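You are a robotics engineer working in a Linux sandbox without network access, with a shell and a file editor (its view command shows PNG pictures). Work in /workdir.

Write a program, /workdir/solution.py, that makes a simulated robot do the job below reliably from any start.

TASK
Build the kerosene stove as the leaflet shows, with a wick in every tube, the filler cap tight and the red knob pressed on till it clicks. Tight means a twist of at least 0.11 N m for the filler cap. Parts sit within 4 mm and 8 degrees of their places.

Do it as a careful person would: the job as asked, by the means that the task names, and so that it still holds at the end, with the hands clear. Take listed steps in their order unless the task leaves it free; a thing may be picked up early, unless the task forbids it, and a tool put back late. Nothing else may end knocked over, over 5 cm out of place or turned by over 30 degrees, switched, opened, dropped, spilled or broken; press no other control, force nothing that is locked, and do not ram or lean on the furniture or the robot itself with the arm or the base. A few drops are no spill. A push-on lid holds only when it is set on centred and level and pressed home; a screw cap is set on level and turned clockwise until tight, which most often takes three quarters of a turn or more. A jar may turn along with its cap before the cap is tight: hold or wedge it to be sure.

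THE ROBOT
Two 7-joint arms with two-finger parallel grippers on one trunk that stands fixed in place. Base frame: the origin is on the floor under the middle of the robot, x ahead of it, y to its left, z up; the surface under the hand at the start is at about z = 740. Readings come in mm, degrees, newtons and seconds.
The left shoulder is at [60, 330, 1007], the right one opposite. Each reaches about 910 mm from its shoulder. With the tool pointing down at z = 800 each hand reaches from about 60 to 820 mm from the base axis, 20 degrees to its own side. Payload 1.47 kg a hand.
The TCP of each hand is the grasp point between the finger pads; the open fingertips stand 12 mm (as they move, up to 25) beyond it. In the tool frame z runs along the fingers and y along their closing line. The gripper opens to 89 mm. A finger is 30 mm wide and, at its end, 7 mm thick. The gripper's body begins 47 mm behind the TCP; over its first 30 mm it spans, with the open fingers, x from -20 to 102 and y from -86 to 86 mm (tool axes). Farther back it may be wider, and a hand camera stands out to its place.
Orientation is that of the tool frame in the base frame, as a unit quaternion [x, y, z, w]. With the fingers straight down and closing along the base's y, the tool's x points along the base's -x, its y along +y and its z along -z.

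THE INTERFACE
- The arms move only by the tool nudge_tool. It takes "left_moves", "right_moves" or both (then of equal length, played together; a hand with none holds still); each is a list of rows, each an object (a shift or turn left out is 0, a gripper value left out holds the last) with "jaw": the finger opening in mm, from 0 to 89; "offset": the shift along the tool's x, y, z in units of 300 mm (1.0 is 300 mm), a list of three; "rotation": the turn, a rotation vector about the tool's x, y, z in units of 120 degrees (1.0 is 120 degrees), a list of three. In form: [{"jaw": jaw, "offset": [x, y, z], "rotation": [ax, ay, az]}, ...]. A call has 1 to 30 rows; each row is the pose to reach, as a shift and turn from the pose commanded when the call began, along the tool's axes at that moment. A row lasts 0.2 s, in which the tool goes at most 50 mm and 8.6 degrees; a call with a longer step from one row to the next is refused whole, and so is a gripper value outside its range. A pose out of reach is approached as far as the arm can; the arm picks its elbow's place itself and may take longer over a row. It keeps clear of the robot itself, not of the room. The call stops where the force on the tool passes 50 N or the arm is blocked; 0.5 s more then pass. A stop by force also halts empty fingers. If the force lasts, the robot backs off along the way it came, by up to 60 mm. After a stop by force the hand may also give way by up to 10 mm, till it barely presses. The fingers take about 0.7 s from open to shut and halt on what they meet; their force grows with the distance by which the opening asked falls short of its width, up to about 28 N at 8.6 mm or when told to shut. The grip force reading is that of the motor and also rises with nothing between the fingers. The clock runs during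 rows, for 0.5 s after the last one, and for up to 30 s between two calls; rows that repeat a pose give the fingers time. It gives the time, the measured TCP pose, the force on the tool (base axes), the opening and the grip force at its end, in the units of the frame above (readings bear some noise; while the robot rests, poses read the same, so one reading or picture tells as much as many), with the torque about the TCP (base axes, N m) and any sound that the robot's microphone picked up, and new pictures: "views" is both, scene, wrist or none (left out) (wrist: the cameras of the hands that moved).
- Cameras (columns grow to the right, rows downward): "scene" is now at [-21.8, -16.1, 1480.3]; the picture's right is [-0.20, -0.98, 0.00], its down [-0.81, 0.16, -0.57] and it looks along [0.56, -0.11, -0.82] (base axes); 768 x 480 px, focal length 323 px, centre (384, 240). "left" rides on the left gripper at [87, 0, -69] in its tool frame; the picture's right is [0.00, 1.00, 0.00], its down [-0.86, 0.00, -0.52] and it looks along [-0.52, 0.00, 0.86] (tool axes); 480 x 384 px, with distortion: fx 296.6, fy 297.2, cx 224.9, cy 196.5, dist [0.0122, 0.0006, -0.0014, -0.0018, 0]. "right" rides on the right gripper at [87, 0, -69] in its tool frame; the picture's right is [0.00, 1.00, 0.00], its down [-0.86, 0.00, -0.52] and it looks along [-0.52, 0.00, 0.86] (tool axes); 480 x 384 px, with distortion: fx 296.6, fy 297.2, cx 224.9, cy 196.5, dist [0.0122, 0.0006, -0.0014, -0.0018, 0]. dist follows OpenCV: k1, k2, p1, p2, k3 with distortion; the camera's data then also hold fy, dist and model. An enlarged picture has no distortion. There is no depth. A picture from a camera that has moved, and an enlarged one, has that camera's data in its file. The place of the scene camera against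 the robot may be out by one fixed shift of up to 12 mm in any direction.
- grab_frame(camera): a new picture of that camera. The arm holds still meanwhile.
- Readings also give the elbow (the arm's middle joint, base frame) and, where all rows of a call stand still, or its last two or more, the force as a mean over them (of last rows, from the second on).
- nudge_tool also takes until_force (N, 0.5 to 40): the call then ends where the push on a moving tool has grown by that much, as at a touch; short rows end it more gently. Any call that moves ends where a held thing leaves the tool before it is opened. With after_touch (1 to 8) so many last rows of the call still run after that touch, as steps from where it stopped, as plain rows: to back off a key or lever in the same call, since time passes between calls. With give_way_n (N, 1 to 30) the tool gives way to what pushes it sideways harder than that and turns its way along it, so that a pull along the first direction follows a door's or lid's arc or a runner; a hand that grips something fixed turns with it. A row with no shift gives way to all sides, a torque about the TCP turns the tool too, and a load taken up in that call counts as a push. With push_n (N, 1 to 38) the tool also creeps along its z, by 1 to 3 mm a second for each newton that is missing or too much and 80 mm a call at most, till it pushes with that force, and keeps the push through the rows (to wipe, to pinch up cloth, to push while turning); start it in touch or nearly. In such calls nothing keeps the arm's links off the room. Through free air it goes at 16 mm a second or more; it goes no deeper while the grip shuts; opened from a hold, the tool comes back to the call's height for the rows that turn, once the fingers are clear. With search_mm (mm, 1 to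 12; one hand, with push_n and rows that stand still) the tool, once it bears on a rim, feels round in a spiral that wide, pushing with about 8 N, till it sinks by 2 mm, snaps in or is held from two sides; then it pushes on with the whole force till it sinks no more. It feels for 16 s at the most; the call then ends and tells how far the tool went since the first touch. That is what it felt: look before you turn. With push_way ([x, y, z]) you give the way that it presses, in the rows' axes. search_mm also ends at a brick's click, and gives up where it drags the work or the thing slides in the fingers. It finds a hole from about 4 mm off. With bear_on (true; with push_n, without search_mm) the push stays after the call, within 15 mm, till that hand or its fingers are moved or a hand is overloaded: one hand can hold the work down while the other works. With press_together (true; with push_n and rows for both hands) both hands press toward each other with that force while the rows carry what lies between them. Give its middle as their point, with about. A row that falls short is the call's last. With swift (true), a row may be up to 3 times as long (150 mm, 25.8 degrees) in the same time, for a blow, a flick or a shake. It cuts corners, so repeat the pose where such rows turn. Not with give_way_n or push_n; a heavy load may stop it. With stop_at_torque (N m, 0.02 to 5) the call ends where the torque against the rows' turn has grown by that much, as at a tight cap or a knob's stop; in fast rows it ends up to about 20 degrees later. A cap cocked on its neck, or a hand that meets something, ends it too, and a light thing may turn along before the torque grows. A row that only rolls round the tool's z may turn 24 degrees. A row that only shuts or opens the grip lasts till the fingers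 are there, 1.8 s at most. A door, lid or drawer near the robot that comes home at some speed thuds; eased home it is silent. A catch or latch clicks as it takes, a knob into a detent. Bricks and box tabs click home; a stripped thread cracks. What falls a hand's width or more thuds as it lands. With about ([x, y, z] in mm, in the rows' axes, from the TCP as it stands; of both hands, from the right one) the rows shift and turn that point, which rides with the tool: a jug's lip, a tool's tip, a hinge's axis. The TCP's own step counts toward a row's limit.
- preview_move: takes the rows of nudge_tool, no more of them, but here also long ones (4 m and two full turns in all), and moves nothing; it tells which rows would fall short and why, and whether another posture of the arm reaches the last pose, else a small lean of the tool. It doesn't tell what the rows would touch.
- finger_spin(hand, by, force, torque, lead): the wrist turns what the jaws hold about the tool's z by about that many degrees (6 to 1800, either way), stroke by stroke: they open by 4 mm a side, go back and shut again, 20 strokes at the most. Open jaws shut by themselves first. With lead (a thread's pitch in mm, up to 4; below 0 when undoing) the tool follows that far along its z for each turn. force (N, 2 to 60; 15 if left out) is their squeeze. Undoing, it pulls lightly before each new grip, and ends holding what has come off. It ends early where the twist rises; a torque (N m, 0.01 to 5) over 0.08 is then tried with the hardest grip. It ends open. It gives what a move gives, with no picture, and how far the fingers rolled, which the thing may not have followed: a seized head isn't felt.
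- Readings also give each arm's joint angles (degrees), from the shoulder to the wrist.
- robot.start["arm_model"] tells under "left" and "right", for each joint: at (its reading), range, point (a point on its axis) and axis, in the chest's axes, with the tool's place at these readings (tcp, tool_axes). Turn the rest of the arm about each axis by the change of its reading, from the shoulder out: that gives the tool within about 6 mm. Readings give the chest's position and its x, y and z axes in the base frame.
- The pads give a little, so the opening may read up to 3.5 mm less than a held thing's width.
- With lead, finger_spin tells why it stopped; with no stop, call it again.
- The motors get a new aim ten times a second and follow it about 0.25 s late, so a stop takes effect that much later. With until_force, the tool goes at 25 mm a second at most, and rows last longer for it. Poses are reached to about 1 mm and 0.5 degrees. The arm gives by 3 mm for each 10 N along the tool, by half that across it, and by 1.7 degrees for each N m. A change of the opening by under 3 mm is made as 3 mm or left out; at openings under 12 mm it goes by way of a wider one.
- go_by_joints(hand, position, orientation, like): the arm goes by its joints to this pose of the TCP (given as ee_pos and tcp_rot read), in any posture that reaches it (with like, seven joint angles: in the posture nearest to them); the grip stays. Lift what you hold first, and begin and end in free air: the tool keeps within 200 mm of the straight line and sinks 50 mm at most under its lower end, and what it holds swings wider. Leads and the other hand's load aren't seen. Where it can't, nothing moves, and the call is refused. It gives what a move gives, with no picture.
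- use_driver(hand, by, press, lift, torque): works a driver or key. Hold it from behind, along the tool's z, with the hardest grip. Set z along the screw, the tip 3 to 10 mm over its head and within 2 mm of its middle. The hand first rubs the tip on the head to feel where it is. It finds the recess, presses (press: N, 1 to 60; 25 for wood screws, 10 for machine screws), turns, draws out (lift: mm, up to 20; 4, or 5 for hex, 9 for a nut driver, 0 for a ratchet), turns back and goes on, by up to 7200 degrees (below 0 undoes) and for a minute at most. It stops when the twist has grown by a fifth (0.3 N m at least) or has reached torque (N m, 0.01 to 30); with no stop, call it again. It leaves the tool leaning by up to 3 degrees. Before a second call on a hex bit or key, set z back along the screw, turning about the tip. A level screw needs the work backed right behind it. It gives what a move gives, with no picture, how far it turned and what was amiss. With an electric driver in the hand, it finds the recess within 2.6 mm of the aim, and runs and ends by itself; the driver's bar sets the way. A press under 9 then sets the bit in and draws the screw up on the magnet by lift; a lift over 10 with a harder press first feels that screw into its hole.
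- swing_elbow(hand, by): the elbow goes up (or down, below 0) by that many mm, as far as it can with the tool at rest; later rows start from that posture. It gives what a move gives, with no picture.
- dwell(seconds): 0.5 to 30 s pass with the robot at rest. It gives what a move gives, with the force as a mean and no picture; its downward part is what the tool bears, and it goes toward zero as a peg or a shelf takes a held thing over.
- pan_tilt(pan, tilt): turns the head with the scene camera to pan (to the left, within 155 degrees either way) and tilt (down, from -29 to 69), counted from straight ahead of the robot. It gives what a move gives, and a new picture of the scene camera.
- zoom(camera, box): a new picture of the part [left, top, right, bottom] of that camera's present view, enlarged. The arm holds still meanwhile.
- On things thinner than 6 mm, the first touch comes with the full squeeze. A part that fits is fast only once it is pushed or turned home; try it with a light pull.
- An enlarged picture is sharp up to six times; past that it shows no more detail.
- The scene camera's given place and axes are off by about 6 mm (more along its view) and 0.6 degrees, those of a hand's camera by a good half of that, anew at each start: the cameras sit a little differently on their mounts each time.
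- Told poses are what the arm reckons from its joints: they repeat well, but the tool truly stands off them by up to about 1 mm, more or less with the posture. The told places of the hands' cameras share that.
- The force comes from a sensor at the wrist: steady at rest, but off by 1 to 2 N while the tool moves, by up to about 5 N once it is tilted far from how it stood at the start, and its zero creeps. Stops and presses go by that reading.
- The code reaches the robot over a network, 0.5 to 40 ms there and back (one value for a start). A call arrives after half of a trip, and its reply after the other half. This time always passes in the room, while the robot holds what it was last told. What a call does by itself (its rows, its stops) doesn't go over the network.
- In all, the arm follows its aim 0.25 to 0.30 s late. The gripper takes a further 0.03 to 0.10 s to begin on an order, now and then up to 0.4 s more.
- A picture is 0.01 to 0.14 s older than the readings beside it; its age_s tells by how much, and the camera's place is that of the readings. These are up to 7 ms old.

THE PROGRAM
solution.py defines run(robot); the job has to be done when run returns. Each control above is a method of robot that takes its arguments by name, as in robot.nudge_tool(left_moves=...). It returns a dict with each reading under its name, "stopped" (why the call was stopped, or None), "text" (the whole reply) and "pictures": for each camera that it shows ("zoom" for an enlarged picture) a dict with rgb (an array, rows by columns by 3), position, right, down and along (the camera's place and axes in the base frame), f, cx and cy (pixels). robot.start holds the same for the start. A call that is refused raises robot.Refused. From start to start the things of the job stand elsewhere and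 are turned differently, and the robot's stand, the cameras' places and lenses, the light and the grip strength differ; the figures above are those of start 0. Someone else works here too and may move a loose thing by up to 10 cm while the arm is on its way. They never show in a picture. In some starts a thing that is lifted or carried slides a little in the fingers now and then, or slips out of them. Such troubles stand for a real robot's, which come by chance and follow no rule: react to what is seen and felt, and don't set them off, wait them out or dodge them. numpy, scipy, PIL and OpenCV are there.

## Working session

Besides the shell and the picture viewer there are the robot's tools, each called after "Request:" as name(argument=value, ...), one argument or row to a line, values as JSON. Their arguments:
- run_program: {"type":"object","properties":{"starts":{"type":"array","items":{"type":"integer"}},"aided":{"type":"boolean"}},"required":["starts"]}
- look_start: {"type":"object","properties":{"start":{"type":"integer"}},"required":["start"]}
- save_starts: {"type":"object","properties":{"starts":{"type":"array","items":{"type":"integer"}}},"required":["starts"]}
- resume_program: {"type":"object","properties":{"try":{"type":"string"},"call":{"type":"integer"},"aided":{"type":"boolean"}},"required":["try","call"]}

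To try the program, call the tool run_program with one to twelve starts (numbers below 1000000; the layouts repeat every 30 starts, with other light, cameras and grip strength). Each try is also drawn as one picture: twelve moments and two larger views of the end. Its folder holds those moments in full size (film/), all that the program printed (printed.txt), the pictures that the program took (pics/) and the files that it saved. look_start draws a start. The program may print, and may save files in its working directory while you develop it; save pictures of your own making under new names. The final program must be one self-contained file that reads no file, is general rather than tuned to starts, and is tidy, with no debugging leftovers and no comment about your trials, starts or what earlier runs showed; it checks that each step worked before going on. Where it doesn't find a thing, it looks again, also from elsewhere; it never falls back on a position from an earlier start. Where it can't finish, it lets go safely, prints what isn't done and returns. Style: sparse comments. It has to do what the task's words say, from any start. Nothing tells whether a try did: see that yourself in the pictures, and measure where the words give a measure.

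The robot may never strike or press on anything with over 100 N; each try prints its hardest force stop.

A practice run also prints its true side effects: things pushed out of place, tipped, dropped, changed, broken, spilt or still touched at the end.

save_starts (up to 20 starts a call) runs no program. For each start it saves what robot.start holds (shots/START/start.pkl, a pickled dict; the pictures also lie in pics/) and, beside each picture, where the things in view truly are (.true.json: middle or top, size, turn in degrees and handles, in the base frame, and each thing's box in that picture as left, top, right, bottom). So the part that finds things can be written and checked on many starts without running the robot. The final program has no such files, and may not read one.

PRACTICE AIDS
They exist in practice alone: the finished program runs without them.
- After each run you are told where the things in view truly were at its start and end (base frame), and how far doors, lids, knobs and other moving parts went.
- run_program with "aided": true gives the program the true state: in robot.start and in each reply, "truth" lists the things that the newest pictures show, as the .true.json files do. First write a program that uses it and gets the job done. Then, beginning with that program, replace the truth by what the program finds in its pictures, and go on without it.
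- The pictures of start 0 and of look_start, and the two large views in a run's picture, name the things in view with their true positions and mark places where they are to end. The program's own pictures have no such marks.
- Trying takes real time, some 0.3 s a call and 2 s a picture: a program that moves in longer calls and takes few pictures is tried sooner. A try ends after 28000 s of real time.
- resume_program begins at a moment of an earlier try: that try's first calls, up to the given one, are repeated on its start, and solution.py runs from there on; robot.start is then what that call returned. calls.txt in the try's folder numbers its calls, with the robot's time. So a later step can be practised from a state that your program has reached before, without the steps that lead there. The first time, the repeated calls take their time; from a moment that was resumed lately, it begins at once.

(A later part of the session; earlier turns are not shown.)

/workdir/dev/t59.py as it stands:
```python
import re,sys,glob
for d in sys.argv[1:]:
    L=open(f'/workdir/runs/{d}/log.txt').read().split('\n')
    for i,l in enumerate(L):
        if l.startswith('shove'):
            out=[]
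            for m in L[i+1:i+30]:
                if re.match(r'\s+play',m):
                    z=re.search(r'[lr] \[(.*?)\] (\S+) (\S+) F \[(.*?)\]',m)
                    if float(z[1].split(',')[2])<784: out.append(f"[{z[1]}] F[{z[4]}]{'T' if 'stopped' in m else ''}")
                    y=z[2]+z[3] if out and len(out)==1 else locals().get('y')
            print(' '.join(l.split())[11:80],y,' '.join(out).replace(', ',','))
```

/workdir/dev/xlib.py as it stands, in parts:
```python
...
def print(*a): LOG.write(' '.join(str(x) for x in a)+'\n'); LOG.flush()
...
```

```bash
cd /workdir && sed -n 1,345p src/60_build.py
```

```text
# ---------------------------------------------------------------- planning

ANGLES = np.arange(0, 360, 10)
STEEPEST = 62

# What pushes, as cost, roll, opening and offset of the hand: the back of the shut fingers, or the edge of one.
FINGER_BACKS = [(0.4 * abs(x), roll, 0, x, 0) for roll in (90, -90) for x in (0, 13, -13)]
FINGER_EDGES = [(10, 90 - 90 * edge, opening, 11 * edge, finger * (opening / 2 + 6.5))
                for edge, finger, opening in itertools.product((1, -1), (1, -1), (27, 60))]
PUSH_LEANS = [(0, 0)] + [polar(amount, toward) for amount in (15, 30) for toward in range(0, 360, 90)]


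def tight_cost(gap, slack, tool):
    """How much a tool pose suffers from little room, little reach and its slant."""
    if gap < 1 or slack < 3:
        return np.inf
    return 0.6 * max(0, 7 - gap) ** 2 + 0.25 * max(0, 45 - slack) + 0.175 * slant(tool)


def parting(grip):
    """The opening that lets go."""
    return max(12.0, grip.width + 7)


def withdrawn(kind, pose, grip, tool):
    """The tool drawn back from a grasp until the fingers are well clear of the part."""
    axis = pose[:3, 2] * np.sign(-pose[:3, 2] @ tool[:3, 2])
    way = axis if grip.offset or axis[2] > 0.9 else UP
    corners = carry(tool, [[x, 0, fingertip(grip.width)] for x in (-15.5, 15.5)])
    return shift(*way * ((carry(pose, kind.shape.cloud) @ way).max() - (corners @ way).min() + 22)) @ tool


@dataclass
class Plan:
    """Take is the tool in the frame of the part at pose. A stopover is a goal on the table instead of the seat."""
    cost: float
    arm: Arm
    pose: np.ndarray
    grip: Grip
    take: np.ndarray
    opening: float
    put: np.ndarray
    stopover: bool


class Planner:
    """Chooses hands and grasps for one part among the things on the bench."""

    def __init__(self, bench, part):
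        self.bench, self.part, self.kind = bench, part, part.kind
        self.obstacles = bench.obstacles(part)
        self.takings, self.puttings = {}, {}

    def taking(self, arm, pose, grip, take):
        """Cost and opening of a grasp."""
        tool, options = pose @ take, [(np.inf, 0)]
        if slant(tool) > STEEPEST or arm.slack(tool) < 3:
            return options[0]
        above = withdrawn(self.kind, pose, grip, tool)
        slack, floor = min(arm.slack(tool), arm.slack(above)), max(TABLE, self.kind.shape.lowest(pose))
        for spare, cost in (16, 0), (9, 5):
            opening = max(grip.width + spare, 12)
            cost += tight_cost(self.obstacles.gap(arm, tool, opening, floor), slack, tool)
            if (cost < min(options)[0] and hand_distance(take, opening, self.kind.shape.cloud) > 1
                    and self.obstacles.gap(arm, above, opening) > 3):
                options.append((cost, opening))
        return min(options)

    def putting(self, arm, grip, seat, tool, stopover=False):
        """Cost of a tool pose at the seat, and how far above it the part has to be let go."""
        kind, options = self.kind, [(np.inf, 0)]
        hover = shift(z=45 if stopover else kind.hovers[0]) @ tool
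        slack = min(arm.slack(tool), arm.slack(hover) + 10) if slant(tool) < STEEPEST else 0
        if slack < 13:
            return options[0]
        for rise in [0] if stopover else np.linspace(0, kind.guided - 2, 1 + int(kind.guided / 5)):
            gap = self.obstacles.gap(arm, shift(z=rise) @ tool, parting(grip))
            options.append((0.3 * rise + tight_cost(gap, slack, tool), rise))
            if gap > 7:
                break
        cost, rise = min(options)
        if cost < np.inf and kind.radius < 20 and not stopover:
            eye = (hover @ self.bench.cameras[arm.name].mount)[:3, 3]
            foot = carry(seat, [kind.hovers[0] * UP])
            end_on = kind.slender and norm(eye[:2] - foot[0, :2]) < 25
            cost += 12 * any(part.hides(foot, eye)[0] for part in self.bench.fitted) + 8 * end_on
        return cost, rise

    def grasps(self, pose, goal):
        """Grasps, each at all angles about the axis, that are not too steep at either end; the least steep first."""
        kind, grasps = self.kind, []
        either_end = [np.eye(4), kind.flip] if lean(pose) > 45 else [np.eye(4)]
        poses = [pose @ end for end in either_end[:1 + kind.reversible]]
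        for pose, end, grip in itertools.product(poses, either_end[:1 + (kind.telltale is not None)], kind.grips):
            if 45 < lean(pose) < 135:
                end = end @ turn(z=np.angle((pose @ end)[2, :2] @ [1, 1j], deg=True))
            for tilt, side in itertools.product(grip.tilts, (1, -1) if grip.offset else (1,)):
                takes = [end @ turn(z=angle) @ grip.pose(tilt, side) for angle in ANGLES]
                slants = [min(slant(place @ take) for take in takes) for place in (pose, goal)]
                if max(slants) < STEEPEST:
                    grasps.append((grip.cost + 3 * (tilt < 0), 0.175 * sum(slants), pose, grip, takes))
        return sorted(grasps, key=lambda grasp: grasp[0] + grasp[1])

    def plans(self, start, goal, stopover=False, wanted=2):
        """Ways to take the part from one pose to another, the best first."""
        plans = []
        for (base, least, pose, grip, takes), arm in itertools.product(self.grasps(start, goal), self.bench.arms):
            base += 0.02 * max(0, 150 - arm.side * pose[1, 3])
            if sum(plan.cost < base + least for plan in plans) >= wanted:
                continue
            key = arm, grip, (pose @ takes[0]).tobytes()
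            if key not in self.takings:
                self.takings[key] = np.transpose([self.taking(arm, pose, grip, take) for take in takes])
            starts, openings = self.takings[key]
            if starts.min() == np.inf:
                continue
            key = arm, grip, (goal @ takes[0]).round(3).tobytes()
            if key not in self.puttings:
                self.puttings[key] = [self.putting(arm, grip, goal, goal @ take, stopover)[0] for take in takes]
            ends = self.puttings[key]
            here, there = (np.array([arm.winding(place @ take) for take in takes]) for place in (pose, goal))
            costs = (base + (starts + 0.01 * np.abs(here - arm.winding(arm.aim)))[:, None] + ends
                     + 0.03 * np.abs(here[:, None] - there))
            if self.kind.period:
                costs[(ANGLES[:, None] - ANGLES) % self.kind.period > 0] = np.inf
            i, j = np.unravel_index(costs.argmin(), costs.shape)
            if costs[i, j] < np.inf:
                plans.append(Plan(costs[i, j], arm, pose, grip, takes[i], openings[i], goal @ takes[j], stopover))
        return sorted(plans, key=lambda plan: plan.cost)

    def stopovers(self, seat):
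        """Ways to set the part down so that it can go on to the seat, or be stood up, or at least has more room."""
        kind, pose, others = self.kind, self.part.pose, []
        rests = [kind.rest()]
        if kind.may_lie and lean(pose) > 45:
            rests += [kind.rest(90, angle) for angle in range(0, 360, 45)]
        if kind.tumbles and lean(pose) > 130:
            rests.append(kind.rest(180))
        for spot in self.bench.clearings(self.part):
            plans = []
            for rest in rests:
                there = shift(*spot) @ rest
                for plan in self.plans(pose, there, True, 1)[:1]:
                    others.append((plan, spot, there))
                    for onward in self.plans(there, seat, False, 1)[:1]:
                        plans.append(replace(plan, cost=plan.cost + onward.cost))
            yield from sorted(plans, key=lambda plan: plan.cost)
        others.sort(key=lambda other: other[0].cost)
        for plan, spot, there in others:
            upright = shift(*spot) @ rests[0]
            if lean(there) > 45 and self.plans(upright, seat, False, 1) and self.plans(there, upright, True, 1):
                yield plan
        yield from (plan for plan, spot, _ in others if norm(spot[:2] - self.part.middle[:2]) > 60)

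    def choose(self, seat, shun):
        """The best plan that the arm can follow; after failures the first few come last."""
        plans = self.plans(self.part.pose, seat, False, 2 + shun)[:8]
        for plan in itertools.chain(plans[shun:], plans[:shun], self.stopovers(seat)):
            log(f'plan {self.kind.name} cost {plan.cost:.1f} {plan.arm.name} slant {slant(plan.pose @ plan.take):.0f} {slant(plan.put):.0f} wind {plan.arm.winding(plan.pose @ plan.take):.0f} {plan.arm.winding(plan.put):.0f} open {plan.opening:.0f} level {plan.grip.level} stopover {plan.stopover} cpu {time.process_time():.0f}')  #DEV
            self.bench.ready(plan.arm)
            tool = plan.pose @ plan.take
            hover = shift(z=45 if plan.stopover else self.kind.hovers[0]) @ plan.put
            way = self.bench.way(plan.arm, withdrawn(self.kind, plan.pose, plan.grip, tool), plan.opening)
            if way and plan.arm.can_follow(*way, tool, hover, plan.put):
                return plan
        return None

    def pushers(self, pose, angle, faces):
        """Cost, arm, pose and opening of a hand behind the part, to push it toward that angle."""
        cloud, way, pushers = self.part.cloud, np.r_[polar(1, angle), 0], []
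        middle = carry(pose, self.kind.height / 2 * UP)
        rear = shift(*(middle - way * ((middle - cloud) @ way).max())[:2], self.kind.shape.lowest(pose))
        for (x, y), face, behind, height in itertools.product(PUSH_LEANS, faces, (20, 10), (4, 7, 11)):
            cost, roll, opening, *spot = face
            tool = (rear @ shift(*height * UP - behind * way) @ turn(z=angle + roll) @ turn(x=x) @ tool_down(0, y)
                    @ shift(*spot, -fingertip(opening)))
            soon = hand_distance(shift(*behind * way) @ tool, opening, cloud)
            if hand_distance(tool, opening, cloud) > 2:
                cost += height + 0.2 * slant(tool) + 2 * max(soon + 4, 0) * bool(opening)
                pushers += [(cost, arm, tool, opening) for arm in self.bench.arms]
        return pushers

    def lanes(self):
        """The poses and directions in which a lying rod might slide out between two holders."""
        part = self.part
        holders = [thing.pose[:3, 3] for thing in self.bench.fixtures if thing.shape is self.kind.holder]
        for a, b in itertools.permutations(holders, 2):
            across, off = (b - a) / norm(b - a), (part.middle - (a + b) / 2) * [1, 1, 0]
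            if norm(b - a) < 50 and norm(off) < 22 and abs(off @ across) < 12 and abs(part.pose[:3, 2] @ across) < 0.75:
                angle = np.degrees(np.arctan2(across[0], -across[1]))
                yield shift(*(a + b) / 2 + off - across * (off @ across)) @ self.kind.rest(90, angle), angle

    def room(self, pose):
        """How free the part would lie, and how deep it would reach into something."""
        things, boards = self.obstacles.rooms(self.kind, pose)
        room = min(things[3], max(things[0] - 15, things[-1]), 75) + 1.5 * min(boards[3:].min(), 18)
        return room, max(0, -things.min(), -boards.min() - 5.5)

    def shove(self, pose, angle, faces):
        """A list with the push toward that angle that frees the part most, as a pusher and its shift."""
        floor, farthest = self.kind.shape.lowest(pose), max(20, self.bench.outside(self.part.middle) + 5)
        pushers, (now, overlap), options = self.pushers(pose, angle, faces), self.room(pose), []
        for length in range(0, 190, 10):
            step, pushed = shift(*polar(length, angle)), shift(*polar(max(length - 10, 0), angle))
            room, clash = self.room(pushed @ pose)
            if clash > overlap + 2 or self.bench.outside(carry(pushed, self.part.middle)) > farthest:
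                break
            pushers = [(cost, arm, tool, opening) for cost, arm, tool, opening in pushers
                       if min(arm.slack(step @ tool), arm.slack(shift(z=70) @ step @ tool)) > 10
                       and self.obstacles.gap(arm, step @ tool, opening, floor) > (1.2 if opening else 2.5)]
            if room > now + 8:
                options += [(cost + 0.1 * length - room, *pusher, step) for cost, *pusher in pushers]
        return sorted(options, key=lambda option: option[0])[:1]

    def shoves(self):
        """The ways to push the part free, the best first."""
        pose, lying = self.part.pose, lean(self.part.pose) > 45
        lengthwise = np.angle(pose[:2, 2] @ [1, 1j], deg=True)
        ways = [(pose, lengthwise + angle, FINGER_BACKS) for angle in range(0, 360, 90 if lying else 45)]
        if lying and self.kind.slender:
            ways += [(*lane, FINGER_EDGES) for lane in [(pose, lengthwise), (pose, lengthwise + 180), *self.lanes()]]
        return sorted((shove for way in ways for shove in self.shove(*way)), key=lambda shove: shove[0])


# ---------------------------------------------------------------- assembling

STEPS = ('red knob', 'filler cap', 'wick', 'inner sleeve', 'flame spreader', 'outer sleeve', 'heat shield', 'leg',
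         'pot ring')
CAP_GRIP = Grip(30, 0, 11)
CAP_ON, CAP_TIGHT = 67, 61.5
PECKS = ([(0, 0)] + [polar(1.3, angle) for angle in (0, 180, 60, 240, 120, 300)]
         + [polar(2.4, angle + half) for angle in (0, 30, 150, 60, 120, 90) for half in (0, 180)])
LEAD = 4.0
TWIST = 0.18


def held_fit(kind, arm, views, others):
    """A held part may have slid down in the fingers. It turns in them if it hangs by a wall or has met something."""
    axes, spin = shift(*carry(arm.pose, 17 * UP)) @ turn(z=heading(arm.pose)), 2 * bool(kind.period)
    taken, last = arm.pose @ arm.taken, arm.pose @ arm.hold
    close, wide = (([3, 2, 2.5, 2.5, 2, spin], [5, 3, 5, 5, 6, 2 * spin]) if arm.grip.offset
                   else ([2.2, 1.5, 1.0, 0.5, 0.8, 0], [3, 1.5, 4, 1, 6, 0]))
    loose = bool(arm.grip.offset or arm.felt or isinstance(arm.grip, FlankGrip))
    starts = [(shift(z=-slid) @ taken, close) for slid in range(0, 21, 5)] + [(last, close), (last, wide)] * loose
    fits = [Fit(kind.shape, start, axes, doubt, views, others).search().refine() for start, doubt in starts]

    def worth(fit):
        change = inverse(axes) @ fit.pose @ inverse(taken) @ axes
        odd = 0.007 * (np.r_[change[:3, 3], turn_of(change)] / np.maximum(wide if loose else close, 0.5)) ** 2
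        if change[2, 3] < 0:
            odd[2] = min(odd[2], 0.13 if kind.slender else 0.06)
        unfelt = min(0.02 * abs(arm.pose[2, 3] - fit.pose[2, 3] - arm.felt), 0.2) if arm.felt else 0
        return fit.quality() - odd.sum() - unfelt

    log('  slides', [(round(f.quality(), 2), round(float(worth(f)), 2)) for f in fits])  #DEV
    return max(fits, key=worth)


class Builder:
    def __init__(self, robot):
        self.bench = Bench(robot)
        self.mishaps = Trouble, robot.Refused, ValueError
        self.part = None
        self.failures = self.searches = self.shoved = self.stuck = 0
        self.clicked = False

    # -- the order of things

    def build(self):
        for arm in self.bench.arms:
            arm.move(arm.within_reach(shift(z=max(0, 1130 - arm.aim[2, 3])) @ arm.aim))
            arm.untwist()
        self.persist(self.bench.get_bearings)
        for kind in (KINDS[name] for name in STEPS):
            while self.free_seats(kind):
                self.persist(functools.partial(self.mount, kind), kind)

    def persist(self, step, kind=None):
        """Does a step; after a mishap it gets clear, looks again and has another go."""
        self.part, self.searches, self.shoved, self.stuck = None, 0, 0, 0
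        for self.failures in range(9):
            log(f'==== {kind and kind.name} go {self.failures} t {self.robot_time():.0f} cpu {time.process_time():.0f}')  #DEV
            try:
                if self.failures:
                    self.recover(kind)
                return step()
            except self.mishaps as trouble:
                log('TROUBLE', trouble, '' if isinstance(trouble, Trouble) else __import__('traceback').format_exc())  #DEV
                print(f'Trying again: {trouble}.')
        raise Hopeless('it failed again and again')

    def get_clear(self, keep_load):
        for arm in self.bench.arms:
            if arm.aim[2, 3] < 1040:
                arm.feel(arm.within_reach(shift(z=55) @ arm.aim), 8, 12)
            if arm.load and not keep_load:
                self.put_aside(arm)
            if not arm.load and arm.width < 20:
                arm.jaws(30)

    def recover(self, kind):
        """Gets the hands clear and finds out where the part in work has got to."""
        bench, part = self.bench, self.part
        self.get_clear(keep_load=self.failures % 2)
        if kind is None:
            return
        bench.find_tank(bench.look_over_table())
        if any(arm.load for arm in bench.arms):
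            return
        seat, spot = self.free_seats(kind)[0], part and part.middle
        point = carry(bench.tank.pose @ seat, kind.height / 2 * UP)
        at_seat = part is not None and norm(spot[:2] - point[:2]) < 40
        if part in bench.loose and (at_seat or self.failures > 1):
            bench.loose.remove(part)
        if at_seat and self.seen_seated(part, seat, bench.look_round(point, 65 + 0.7 * kind.radius)):
            bench.loose.append(part)
        else:
            bench.survey([kind], spot)
            self.searches += bench.missing(kind) == len(self.free_seats(kind))
            if self.searches > 1:
                raise Hopeless(f'the {kind.name} is nowhere to be seen')

    def finish(self):
        """Lets go, clears the hands away and says what is left to do."""
        with contextlib.suppress(*self.mishaps):
            self.get_clear(keep_load=False)
        for arm in self.bench.arms:
            with contextlib.suppress(*self.mishaps):
                self.bench.park(arm)
        fitted = [part.kind.name for part in self.bench.fitted]
        undone = {name: KINDS[name].count - fitted.count(name) for name in STEPS}
        undone = [f'{count} x {name}' for name, count in undone.items() if count]
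        print(f'Not done: {", ".join(undone)}.' if undone else 'The stove is built.')

    def seats(self, kind):
        """Where the parts of a kind belong, in the tank's frame."""
        def fitted(name):
            return [part.seat for part in self.bench.fitted if part.kind.name == name]

        if kind.name == 'flame spreader':
            return [shift(*carry(fitted('inner sleeve')[0], 85 * UP)[:2], 148)]
        if kind.name == 'pot ring':
            tips = np.array([carry(seat, 130 * UP)[:2] for seat in fitted('leg')])
```

```bash
cd /workdir && sed -n 345,690p src/60_build.py
```

```text
            tips = np.array([carry(seat, 130 * UP)[:2] for seat in fitted('leg')])
            middle = tips.mean(0)
            return [shift(*middle, 180) @ turn(z=np.angle((((tips - middle) @ [1, 1j]) ** 3).sum(), deg=True) / 3)]
        radius, angles, z = {
            'red knob': (RIM_CIRCLE, [0], 65), 'filler cap': (RIM_CIRCLE, [NECK_ANGLE], CAP_ON),
            'wick': (WICK_CIRCLE, TUBE_ANGLES, 71), 'inner sleeve': (0, [0], 71), 'outer sleeve': (0, [0], 63),
            'heat shield': (0, [0], 55), 'leg': (LEG_CIRCLE, SOCKET_ANGLES, 55)}[kind.name]
        return [shift(*polar(radius, angle), z) for angle in angles]

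    def free_seats(self, kind):
        """The farthest first."""
        taken = [part.seat for part in self.bench.fitted if part.kind is kind]
        free = [seat for seat in self.seats(kind) if all(norm(seat[:2, 3] - other[:2, 3]) > 10 for other in taken)]
        return sorted(free, key=lambda seat: -(self.bench.tank.pose @ seat)[0, 3])

    def mount(self, kind):
        """Fits one more part of a kind."""
        bench = self.bench
        placed = [part for part, seat in itertools.product(bench.loose, self.free_seats(kind))
                  if part.kind is kind and self.sits(part.pose, seat) and (self.clicked or kind.name != 'red knob')]
        self.part = part = placed[0] if placed else self.place(kind, self.free_seats(kind)[0])
        if kind.name == 'filler cap':
            self.tighten(part)
        part.seat = inverse(bench.tank.pose) @ part.pose
        bench.loose.remove(part)
        bench.fitted.append(part)

    def place(self, kind, seat):
        held = [arm for arm in self.bench.arms if arm.load]
        arm = held[0] if held else self.fetch(kind, self.bench.tank.pose @ seat)
        seat = self.deliver(arm, seat)
        if kind.name == 'red knob':
            self.press_home(arm)
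        part = self.let_go(arm)
        self.check_seated(arm, part, seat)
        return part

    # -- picking up and setting aside

    def fetch(self, kind, seat):
        """Picks a part up so that it can go on its seat; gives the arm that holds it."""
        for _ in range(7):
            parts = [part for part in self.bench.loose if part.kind is kind]
            if not parts:
                raise Trouble(f'no {kind.name} is to be seen')
            for self.part in sorted(parts, key=lambda part: (part.in_holder, norm(part.pose[:2, 3] - seat[:2, 3]))):
                planner = Planner(self.bench, self.part)
                plan = planner.choose(seat, self.failures // 2)
                if plan:
                    break
            if self.part.stray and (not plan or self.failures > 2 + self.shoved) and self.shove(planner):
                continue
            if not plan:
                raise Trouble(f'no hand can bring the {kind.name} to its place')
            arm, part = plan.arm, self.part
            part.pose = plan.pose
            self.bench.travel(arm, withdrawn(kind, part.pose, plan.grip, part.pose @ plan.take), plan.opening)
            self.bench.refit(part, arm)
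            if planner.taking(arm, part.pose, plan.grip, plan.take)[0] < np.inf:
                self.pick_up(part, plan)
                if not plan.stopover:
                    return arm
                self.set_down(arm, plan.put)
        raise Trouble(f'there is no room to take the {kind.name}')

    def shove(self, planner):
        """Pushes a part out of a tight place and looks where it has got to; tells whether there was a way."""
        bench, part, shoves = self.bench, planner.part, planner.shoves()
        if not shoves:
            return False
        _, arm, tool, opening, step = shoves[self.stuck % len(shoves)]
        log('shove', part.kind.name, part.middle, arm.name, 'slant %.0f' % slant(tool), 'way', step[:2, 3], 'open', opening, len(shoves))  #DEV
        bench.ready(arm)
        bench.travel(arm, shift(z=70) @ tool, opening)
        any(arm.feel(shift(z=height) @ tool, speed) for height, speed in ((5, 5), (-2.5, 1.5)))
        start = arm.pose
        if start[2, 3] < tool[2, 3] + 4:
            arm.feel(shift(z=0.3) @ step @ arm.aim, 4)
        moved = (arm.pose - start)[:3, 3]
        arm.move(shift(*70 * UP - 0.1 * moved) @ arm.aim, speed=10)
        bench.loose.remove(part)
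        bench.survey([part.kind], part.middle + moved)
        self.shoved += 1
        self.stuck = self.stuck + 1 if any(norm(other.middle - part.middle) < 12 for other in bench.loose) else 0
        return True

    def pick_up(self, part, plan):
        arm, grip, kind, tool = plan.arm, plan.grip, part.kind, part.pose @ plan.take
        above = withdrawn(kind, part.pose, grip, tool)
        shallow = kind.shape is RING or isinstance(grip, FlankGrip) and kind.slender
        arm.move(above, rest=0)
        if arm.feel(shift(z=-3 * shallow) @ tool, 5):
            if norm(arm.pose[:3, 3] - tool[:3, 3]) > 3.5:
                arm.move(above, speed=15)
                raise Trouble(f'the fingers met something on the way to the {kind.name}')
            arm.play([shift(z=0.5) @ arm.aim] * 2)
        if abs(arm.jaws(0) - grip.width) > 2.7:
            arm.jaws(plan.opening)
            arm.move(above, speed=15)
            raise Trouble(f'the fingers missed the {kind.name}')
        self.bench.loose.remove(part)
        arm.load, arm.grip, arm.felt = part, grip, None
        arm.hold = arm.taken = inverse(arm.aim) @ part.pose
        lift = part.pose[:3, 2] * (kind.holder.cloud[:, 2].max() + 22) if part.in_holder else 45 * UP
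        part.in_holder = False
        arm.move(shift(*lift) @ arm.aim, speed=15, rest=0)

    def set_down(self, arm, tool):
        """Sets the held part on the table, with the tool about at that pose."""
        self.bench.travel(arm, shift(z=45) @ tool)
        if not arm.feel(shift(z=5) @ tool, 5) and not arm.feel(shift(z=-25) @ tool, 2):
            raise Trouble(f'the {arm.load.kind.name} finds no ground')
        part = self.let_go(arm)
        part.pose, part.stray, part.examined = part.flat(), True, False

    def put_aside(self, arm):
        part = arm.load
        part.pose = arm.aim @ arm.hold
        planner, rest = Planner(self.bench, part), shift(*-part.middle[:2]) @ part.flat()
        for spot in self.bench.clearings(part):
            poses = [shift(*spot - part.shape.lowest(rest) * UP) @ turn(z=angle) @ rest for angle in ANGLES]
            costs = [planner.putting(arm, arm.grip, pose, pose @ inverse(arm.hold), True)[0] for pose in poses]
            tool = poses[np.argmin(costs)] @ inverse(arm.hold)
            if min(costs) < np.inf and (arm.twisted or self.bench.way(arm, shift(z=45) @ tool)):
                return self.set_down(arm, tool)
        raise Trouble(f'there is no place to put the {part.kind.name} aside')

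    def let_go(self, arm):
        part, grip = arm.load, arm.grip
        part.pose = arm.pose @ arm.hold
        arm.load = None
        self.bench.loose.append(part)
        arm.jaws(parting(grip))
        arm.move(withdrawn(part.kind, part.pose, grip, arm.aim), speed=15)
        return part

    # -- fitting

    def measure_load(self, arm, seat):
        """Finds how the part lies in the fingers, in the same pictures as the tank."""
        part, pose = arm.load, arm.pose @ arm.hold
        point = (carry(pose, part.kind.height * UP) + seat[:3, 3]) / 2
        views = self.bench.sight(arm, point, max(65 + 0.7 * part.kind.radius, 15 + point[2] - seat[2, 3]))
        fit = held_fit(part.kind, arm, views, self.bench.around(point, part))
        note_fit('held', fit, pose)  #DEV
        if fit.quality() < 0.3:
            raise Trouble(f'the {part.kind.name} is not as it was taken')
        arm.hold = inverse(arm.pose) @ fit.pose

    def line_up(self, arm, seat, hover):
        """Brings the held part over its seat, which is given in the tank's frame.
        Where the pictures keep disagreeing, a part held by its middle counts as it was taken."""
        tank = self.bench.tank
        for _ in range(4):
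            self.measure_load(arm, tank.pose @ seat)
            goal = shift(z=hover) @ tank.pose @ seat @ inverse(arm.hold)
            miss = inverse(arm.pose @ arm.hold) @ goal @ arm.hold
            arm.move(goal, speed=10)
            if norm(miss[:3, 3]) < 3 and norm(turn_of(miss)) < 4:
                return
        if arm.grip.offset:
            raise Trouble(f'the {arm.load.kind.name} does not line up')
        arm.hold = arm.taken
        arm.move(shift(z=hover + 15) @ tank.pose @ seat @ inverse(arm.hold), speed=10)

    def best_spin(self, arm, seat):
        """The seat turned so that the hand has most room, and how far above it the part has to be let go."""
        planner, options = Planner(self.bench, arm.load), []
        for spin in range(0, 360, planner.kind.period or 5):
            pose = self.bench.tank.pose @ seat @ turn(z=spin)
            tool = pose @ inverse(arm.hold)
            cost, rise = planner.putting(arm, arm.grip, pose, tool)
            options.append((cost + 0.03 * abs(arm.winding(tool) - arm.winding(arm.aim)), rise, spin))
        cost, rise, spin = min(options)
        log(f'spin cost {cost:.1f} rise {rise} spin {spin}')  #DEV
        if cost == np.inf:
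            raise Trouble(f'the {planner.kind.name} cannot be set down as it is held')
        return seat @ turn(z=spin), rise

    def deliver(self, arm, seat):
        """Sets the held part on its seat; gives that seat as the part is turned."""
        bench, kind = self.bench, arm.load.kind

        def tool(height):
            return shift(z=height) @ bench.tank.pose @ seat @ inverse(arm.hold)

        for _ in range(3):
            hold = arm.hold
            seat, rise = self.best_spin(arm, seat)
            bench.travel(arm, tool(kind.hovers[0]))
            self.line_up(arm, seat, kind.hovers[0])
            slid = inverse(hold) @ arm.hold
            if norm(slid[:3, 3]) < 5 and norm(turn_of(slid)) < 5:
                break
        for attempt in range(3):
            for hover in kind.hovers[1:]:
                if arm.feel(tool(hover), 5):
                    break
                self.line_up(arm, seat, hover)
            else:
                if self.lower(arm, tool(0), rise, PECKS[:(1, 7, 19, 19)[attempt + (kind.radius < 30)]]):
                    return seat
            arm.move(shift(z=tool(kind.hovers[0])[2, 3] - arm.aim[2, 3]) @ arm.aim, speed=10)
            self.line_up(arm, seat, kind.hovers[0])
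        raise Trouble(f'the {kind.name} does not go onto its seat')

    def lower(self, arm, tool, rise, pecks):
        """Lowers the held part into its guide, a little aside whenever it meets the rim; tells whether it is in."""
        kind = arm.load.kind
        stages = (kind.entry + 4, 5), (max(kind.entry - 4, rise), 1.2), (rise - 1.0 * (not rise), 3)
        for i, peck in enumerate(pecks):
            aside = shift(*carry(turn(z=heading(tool)), [*peck, 0])) @ tool
            if i:
                arm.move(shift(z=tool[2, 3] + stages[0][0] - arm.aim[2, 3]) @ arm.aim, speed=5, rest=0)
            any(arm.feel(shift(z=height) @ aside, speed) for height, speed in stages)
            height = arm.pose[2, 3] - tool[2, 3]
            log(f'lowered to {height:.1f} peck {i} off', (arm.pose - aside)[:2, 3])  #DEV
            slid, inside = (arm.pose @ (arm.taken - arm.hold))[2, 3], max(kind.guided, kind.entry - 7)
            if height <= min(inside, max(rise + 3, inside - slid)):
                return True
            arm.felt = tool[2, 3] - (tool @ arm.hold)[2, 3] + height - kind.entry
            if abs(height - kind.entry) > 4:
                break
        return False

    def sits(self, pose, seat):
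        miss = inverse(self.bench.tank.pose @ seat) @ pose
        return norm(miss[:2, 3]) < 4 and -9 < miss[2, 3] < 4 and lean(miss) < 6

    def seen_seated(self, part, seat, views):
        """Tells whether the views show a part on a seat, and notes how it sits."""
        pose, spin = self.bench.tank.pose @ seat, 1.5 * bool(part.kind.period)
        near, far = (Fit(part.shape, pose, pose, doubt, views, self.bench.around(pose[:3, 3], part)).search().refine()
                     for doubt in ([1.2, 1.2, 1, 0.7, 0.7, spin], [1.5, 1.5, 6, 2, 2, spin]))
        fit, least = (far, 0.45) if far.quality() > near.quality() + 0.05 else (near, 0.3)
        log(f'  near {near.quality():.2f} far {far.quality():.2f}')  #DEV
        note_fit('seated', fit, pose)  #DEV
        part.pose = fit.pose
        return fit.quality() > least and self.sits(fit.pose, seat)

    def check_seated(self, arm, part, seat):
        """Looks whether a part sits as it should, in doubt from all sides."""
        bench, radius = self.bench, 65 + 0.7 * part.kind.radius
        part.pose = bench.tank.pose @ seat
        if not self.seen_seated(part, seat, bench.sight(arm, part.middle, radius)):
            if not self.seen_seated(part, seat, bench.look_round(part.middle, radius)):
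                raise Trouble(f'the {part.kind.name} does not sit in its place')

    def press_home(self, arm):
        start, zero = arm.aim, min(arm.read('ft_force')[2], 4)
        for depth in np.arange(2, 15, 2.0):
            arm.play([shift(z=-depth) @ start] * 2)
            self.clicked = any(sound in arm.reply['text'] for sound in ('snap', 'click'))
            if self.clicked or arm.read('ft_force')[2] - zero > 32:
                break
        arm.play([shift(z=0.5) @ arm.pose] * 2)
        if not self.clicked:
            raise Trouble('the red knob does not click')

    # -- the filler cap

    def screw_stroke(self, neck):
        """The arm, the first tool pose and the length of the best stroke at the cap."""
        obstacles, best = self.bench.obstacles(self.part), (0, None, None, 0)
        for tilt, arm in itertools.product(CAP_GRIP.tilts, self.bench.arms):
            tools = [neck @ turn(z=-angle) @ CAP_GRIP.pose(tilt) for angle in ANGLES]
            free = [min(arm.slack(tool), arm.slack(shift(z=45) @ tool)) > 8
                    and obstacles.gap(arm, shift(z=-3) @ tool, CAP_GRIP.width + 10) > 2.5 for tool in tools] * 2
            for i, tool in enumerate(tools):
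                steps = min((free[i:] + [False]).index(False) - 1, 15)
                worth = (10 * steps * (1 - abs(tilt) / 120) - 0.05 * norm(arm.aim[:3, 3] - neck[:3, 3])
                         - 0.02 * abs(arm.winding(tool) - 180 - 5 * steps) + 100)
                if steps > 1 and worth > best[0]:
                    best = worth, arm, tool, 10 * steps
        if not best[1]:
            raise Trouble('no hand can turn the filler cap')
        return best[1:]

    def stroke(self, arm, start, length, axis):
        """Turns the cap clockwise by that much at most; tells whether it bears the twist."""
        def at(angle, sink):
            return shift(*axis[:2], -sink) @ turn(z=-angle) @ shift(*-axis[:2]) @ start

        def twist():
            return (arm.read('ft_torque') + np.cross((arm.pose[:3, 3] - axis) / 1000, arm.read('ft_force')))[2]

        zero, angle = twist(), 0
        if abs(arm.jaws(0) - CAP_GRIP.width) > 2.7:
            raise Trouble('the fingers missed the filler cap')
        while angle < length - 2:
            angles = np.linspace(angle, length, int((length - angle) / 7.5) + 2)[1:]
            stop = arm.play([at(a, 1.2 + LEAD * a / 360) for a in angles], stop_at_torque=0.09)
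            if not stop:
                break
            angle = max(angle, (heading(start) - heading(arm.pose) + 20) % 360 - 20)
            sink = start[2, 3] - arm.pose[2, 3]
            for _ in range(8):
                angle += 1.5
                arm.play([at(angle, sink)] * 3)
                log(f'   twist {twist() - zero:.3f}')  #DEV
                if twist() - zero > TWIST:
                    return True
        return False

    def tighten(self, cap):
        bench, seat = self.bench, self.seats(cap.kind)[0]
        arm, start, length = self.screw_stroke(bench.tank.pose @ seat)
        log('stroke', arm.name, slant(start), arm.winding(start), length)  #DEV
        bench.ready(arm)
        bench.travel(arm, shift(z=45) @ start, 40)
        start = inverse(bench.tank.pose) @ start
        bench.sight(arm, cap.middle, 80)
        start, axis = bench.tank.pose @ start, (bench.tank.pose @ seat)[:3, 3]
        arm.move(shift(z=45) @ start)
        if arm.feel(start, 5):
            raise Trouble('the fingers met something on the way to the filler cap')
        for _ in range(int(1500 / length) + 1):
            try:
                if self.stroke(arm, start, length, axis):
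                    break
            finally:
                arm.jaws(40)
            arm.move(start)
        else:
            raise Trouble('the filler cap does not get tight')
        arm.move(shift(z=45) @ arm.aim, speed=15)
        self.check_seated(arm, cap, shift(z=CAP_TIGHT - CAP_ON) @ seat)

    def robot_time(self):  #DEV
        return max(a.reply['time'] for a in self.bench.arms)  #DEV


def run(robot):
    builder = Builder(robot)
    try:
        builder.build()
    except (Hopeless, *builder.mishaps) as trouble:
        print(f'Stopping: {trouble}.')
    builder.finish()
```

Request:
resume_program(
  try="034_start165",
  call=452,
)

```text
start 165: the program ran to its end; ended at 811 s after 17 calls; force stops 0; side effects: none; picture: runs/035_start165/film.png
truly, at the start (base frame, mm): stove tank middle [402.0, 70.0, 790.0], turned -87.0 degrees; wick middle [245.0, 375.0, 776.0], turned -90.0 degrees; wick middle [245.0, 335.0, 776.0], turned -90.0 degrees; wick middle [245.0, 295.0, 776.0], turned -90.0 degrees; wick middle [287.0, 455.0, 776.0], turned -90.0 degrees; wick middle [287.0, 415.0, 776.0], turned -90.0 degrees; wick middle [287.0, 375.0, 776.0], turned -90.0 degrees; wick middle [287.0, 335.0, 776.0], turned -90.0 degrees; wick middle [287.0, 295.0, 776.0], turned -90.0 degrees; inner sleeve middle [563.0, -149.0, 790.0], turned 148.0 degrees; outer sleeve middle [308.0, -277.0, 799.0], turned 162.0 degrees; heat shield middle [507.0, -365.0, 804.0], turned -173.0 degrees; flame spreader middle [413.0, -140.0, 762.0], turned -90.0 degrees; stove leg middle [250.0, -130.0, 818.0], turned -90.0 degrees; stove leg middle [295.0, -130.0, 818.0], turned -90.0 degrees; stove leg middle [340.0, -130.0, 818.0], turned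 -90.0 degrees
truly, at the end (base frame, mm): stove tank middle [402.0, 70.0, 790.0], turned -87.0 degrees; wick middle [297.0, 434.0, 754.0], turned 86.0 degrees; wick middle [367.0, 42.0, 838.0], turned -157.0 degrees; wick middle [391.0, 27.0, 838.0], turned -137.0 degrees; wick middle [418.0, 29.0, 838.0], turned 171.0 degrees; wick middle [438.0, 45.0, 838.0], turned -141.0 degrees; wick middle [364.0, 93.0, 838.0], turned -158.0 degrees; wick middle [386.0, 111.0, 838.0], turned -147.0 degrees; wick middle [412.0, 112.0, 838.0], turned -132.0 degrees; wick middle [436.0, 97.0, 838.0], turned -122.0 degrees; wick middle [445.0, 72.0, 838.0], turned -117.0 degrees; inner sleeve middle [563.0, -149.0, 790.0], turned 148.0 degrees; outer sleeve middle [308.0, -277.0, 799.0], turned 162.0 degrees; heat shield middle [507.0, -365.0, 804.0], turned -173.0 degrees; flame spreader middle [413.0, -140.0, 762.0], turned -90.0 degrees; stove leg middle [250.0, -130.0, 818.0], turned -90.0 degrees
1 [228.4 454.3 778.4] [ 0.8 -0.4 -0.4] [0.04 0.17 0.  ]
2 [230.8 454.4 778.2] [ 0.4 -0.2 -0.4] [ 0.02  0.1  -0.01]
3 [233.5 454.4 778. ] [ 0.1 -0.4 -0.7] [ 0.05  0.06 -0.02]
4 [236.1 454.7 778.2] [ 0.2 -0.6 -0.5] [ 0.09  0.06 -0.03]
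5 [238.2 455.  778.1] [ 0.2 -0.4 -0.6] [ 0.06  0.08 -0.03]
6 [241.1 455.  778. ] [ 0.5 -0.3 -0.2] [ 0.04  0.18 -0.02]
7 [243.2 454.1 778.2] [ 0.  -0.3  0.4] [ 0.04  0.09 -0.03]
8 [245.6 454.5 778.4] [-1.9 -0.3  3. ] [-0.01  0.13 -0.07]
9 [248.4 454.9 778.4] [ 0.2 -0.2 -0.4] [ 0.03  0.09 -0.03]
10 [250.6 454.6 778.3] [-0.2 -0.7  1. ] [ 0.1   0.12 -0.04]
11 [253.6 454.7 778.2] [-0.3 -0.5 -0.3] [ 0.02  0.05 -0.02]
12 [255.3 454.7 778.6] [-0.3  0.   0.6] [-0.01  0.12 -0.03]
13 [257.3 455.  778.1] [-2.7 -0.1  3.7] [-0.04  0.11 -0.06]
14 [260.5 454.3 778.1] [-1.6  0.2  3.1] [-0.02  0.04 -0.03]
```

```bash
cd /workdir && ls runs/035_start165/pics | tail; tail -30 runs/034_start165/calls.txt | head -0; grep -n "^ *45[0-9]\b" runs/034_start165/calls.txt | cut -c1-200; python3 dev/t59.py 034_start165 | cut -c1-220 | head -60; python3 - <<'E'
import cv2,glob,numpy as np
fs=sorted(glob.glob('runs/035_start165/pics/*.png'))
print(fs[-5:])
ims=[cv2.resize(cv2.imread(f),(600,480)) for f in fs[-3:]]
cv2.imwrite('view/a.png',np.hstack(ims))
E
```

```text
504_zoom.json
504_zoom.png
510_zoom.json
510_zoom.png
517_zoom.json
517_zoom.png
450:450 789.6 s swing_elbow
451:451 793.4 s nudge_tool
452:452 795.3 s nudge_tool
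453:453 797.2 s nudge_tool
454:454 799.9 s nudge_tool
455:455 800.0 s preview_move
456:456 805.5 s nudge_tool
457:457 805.5 s zoom
458:458 805.6 s zoom
459:459 805.6 s zoom
[267.01 434.5 753.96] left slant 15 way [60. 0.28] open 27 2 y-180l15 [226.5,415.0,777.8] F[0.2,-0.5,-0.5] [229.7,415.2,778.0] F[0.3,-0.3,-0.4]T
[270.99 435.24 753.99] left slant 15 way [60. 0.28] open 27 1 y0l15 [220.0,453.8,777.1] F[0.4,-0.3,-0.3] [234.6,453.6,777.6] F[-0.2,-0.2,-0.6]T
[276.41 435.24 754.02] left slant 15 way [50. 0.23] open 27 1 y0l15 [226.0,454.4,778.0] F[0.5,-0.1,0.0] [241.9,454.6,778.5] F[0.3,-0.7,-0.4]T
[277.73 434.26 754. ] left slant 15 way [49.97 -1.63] open 60 2 y-2l15 [226.7,471.9,780.3] F[0.2,-0.4,0.0] [227.0,472.5,773.3] F[0.3,-0.2,0.0] [246.0,471.6,773.8] F[-0.1,-0.4,-0.2]T
[279.25 394.69 753.98] left slant 15 way [50. -0.21] open 27 3 y180l15 [227.5,414.3,777.6] F[0.0,-0.7,-0.3] [237.1,413.9,777.4] F[-0.3,-0.3,0.1]T
[279.32 394.77 753.99] left slant 15 way [-70. 0.29] open 27 3 y180l15 [342.7,415.8,780.0] F[-0.3,-0.5,0.3]T [316.0,415.5,780.8] F[-0.3,-0.1,1.1]T
[274.81 395.78 753.97] left slant 15 way [50. -0.21] open 27 1 y180l15 [223.7,415.8,777.3] F[0.1,-0.4,0.0] [241.4,415.0,777.5] F[-0.2,-0.6,-0.3]T
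[280.84 395.71 754. ] left slant 15 way [50. -0.21] open 27 3 y180l15 [230.1,415.8,777.2] F[0.0,-0.3,-0.6] [249.4,415.2,777.7] F[-0.8,-0.3,-0.5]T
[288.12 394.46 753.97] left slant 15 way [-80. 0.34] open 27 3 y180l15 [351.8,414.6,780.0] F[0.1,-0.4,-0.4]T [319.7,415.1,781.6] F[-0.5,-0.2,1.9]T
[283.1 396.1 753.97] left slant 15 way [-70. 0.29] open 27 2 y180l15 [345.9,373.7,780.1] F[-0.1,-0.1,0.0]T [318.0,374.0,781.3] F[0.3,-1.1,2.5]T
[279.21 395.39 754.01] left slant 15 way [50. -0.21] open 27 3 y180l15 [228.4,414.8,778.0] F[-0.1,-0.5,0.1] [244.0,413.9,777.9] F[-0.4,-0.4,-0.3]T
[282.6 395.53 754. ] left slant 15 way [-70. 0.29] open 27 2 y180l15 [347.2,413.8,780.2] F[-1.0,-0.5,2.3] [344.3,413.8,779.9] F[-1.4,-1.0,2.4]T
[282.27 395.41 753.99] left slant 15 way [50. -0.21] open 27 2 y180l15 [233.0,414.9,777.5] F[-0.2,-0.3,0.1] [253.5,414.6,777.9] F[-0.4,-0.3,0.3]T
[292.29 395.99 753.99] left slant 15 way [-80. 0.34] open 27 2 y180l15 [355.6,413.1,780.1] F[-0.2,-0.3,2.3] [332.1,413.1,780.5] F[-0.6,-0.2,2.5]T
[289.77 395.85 754. ] left slant 15 way [40. -0.17] open 27 2 y180l15 [239.3,414.3,777.0] F[0.7,-0.8,0.6] [253.4,414.2,777.5] F[-0.1,-0.6,-0.4]T
[291.92 395.79 754.01] left slant 15 way [-80. 0.34] open 27 2 y-180l15 [356.7,414.2,780.1] F[0.0,-1.1,0.8]T [327.2,414.7,781.0] F[-0.4,0.0,0.0]T
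[288.57 395.96 753.98] left slant 15 way [40. -0.17] open 27 2 y180l15 [237.9,415.3,777.6] F[0.4,-0.3,-0.3] [254.8,415.6,777.3] F[-0.1,-0.1,-0.3]T
[293.26 396.94 753.98] left slant 15 way [40. -0.17] open 27 1 y-180l15 [242.4,413.9,777.7] F[0.1,-0.1,-0.5] [258.4,413.9,777.8] F[0.2,-0.7,-0.3]T
['runs/035_start165/pics/504_zoom.png', 'runs/035_start165/pics/510_zoom.png', 'runs/035_start165/pics/517_zoom.png']
```

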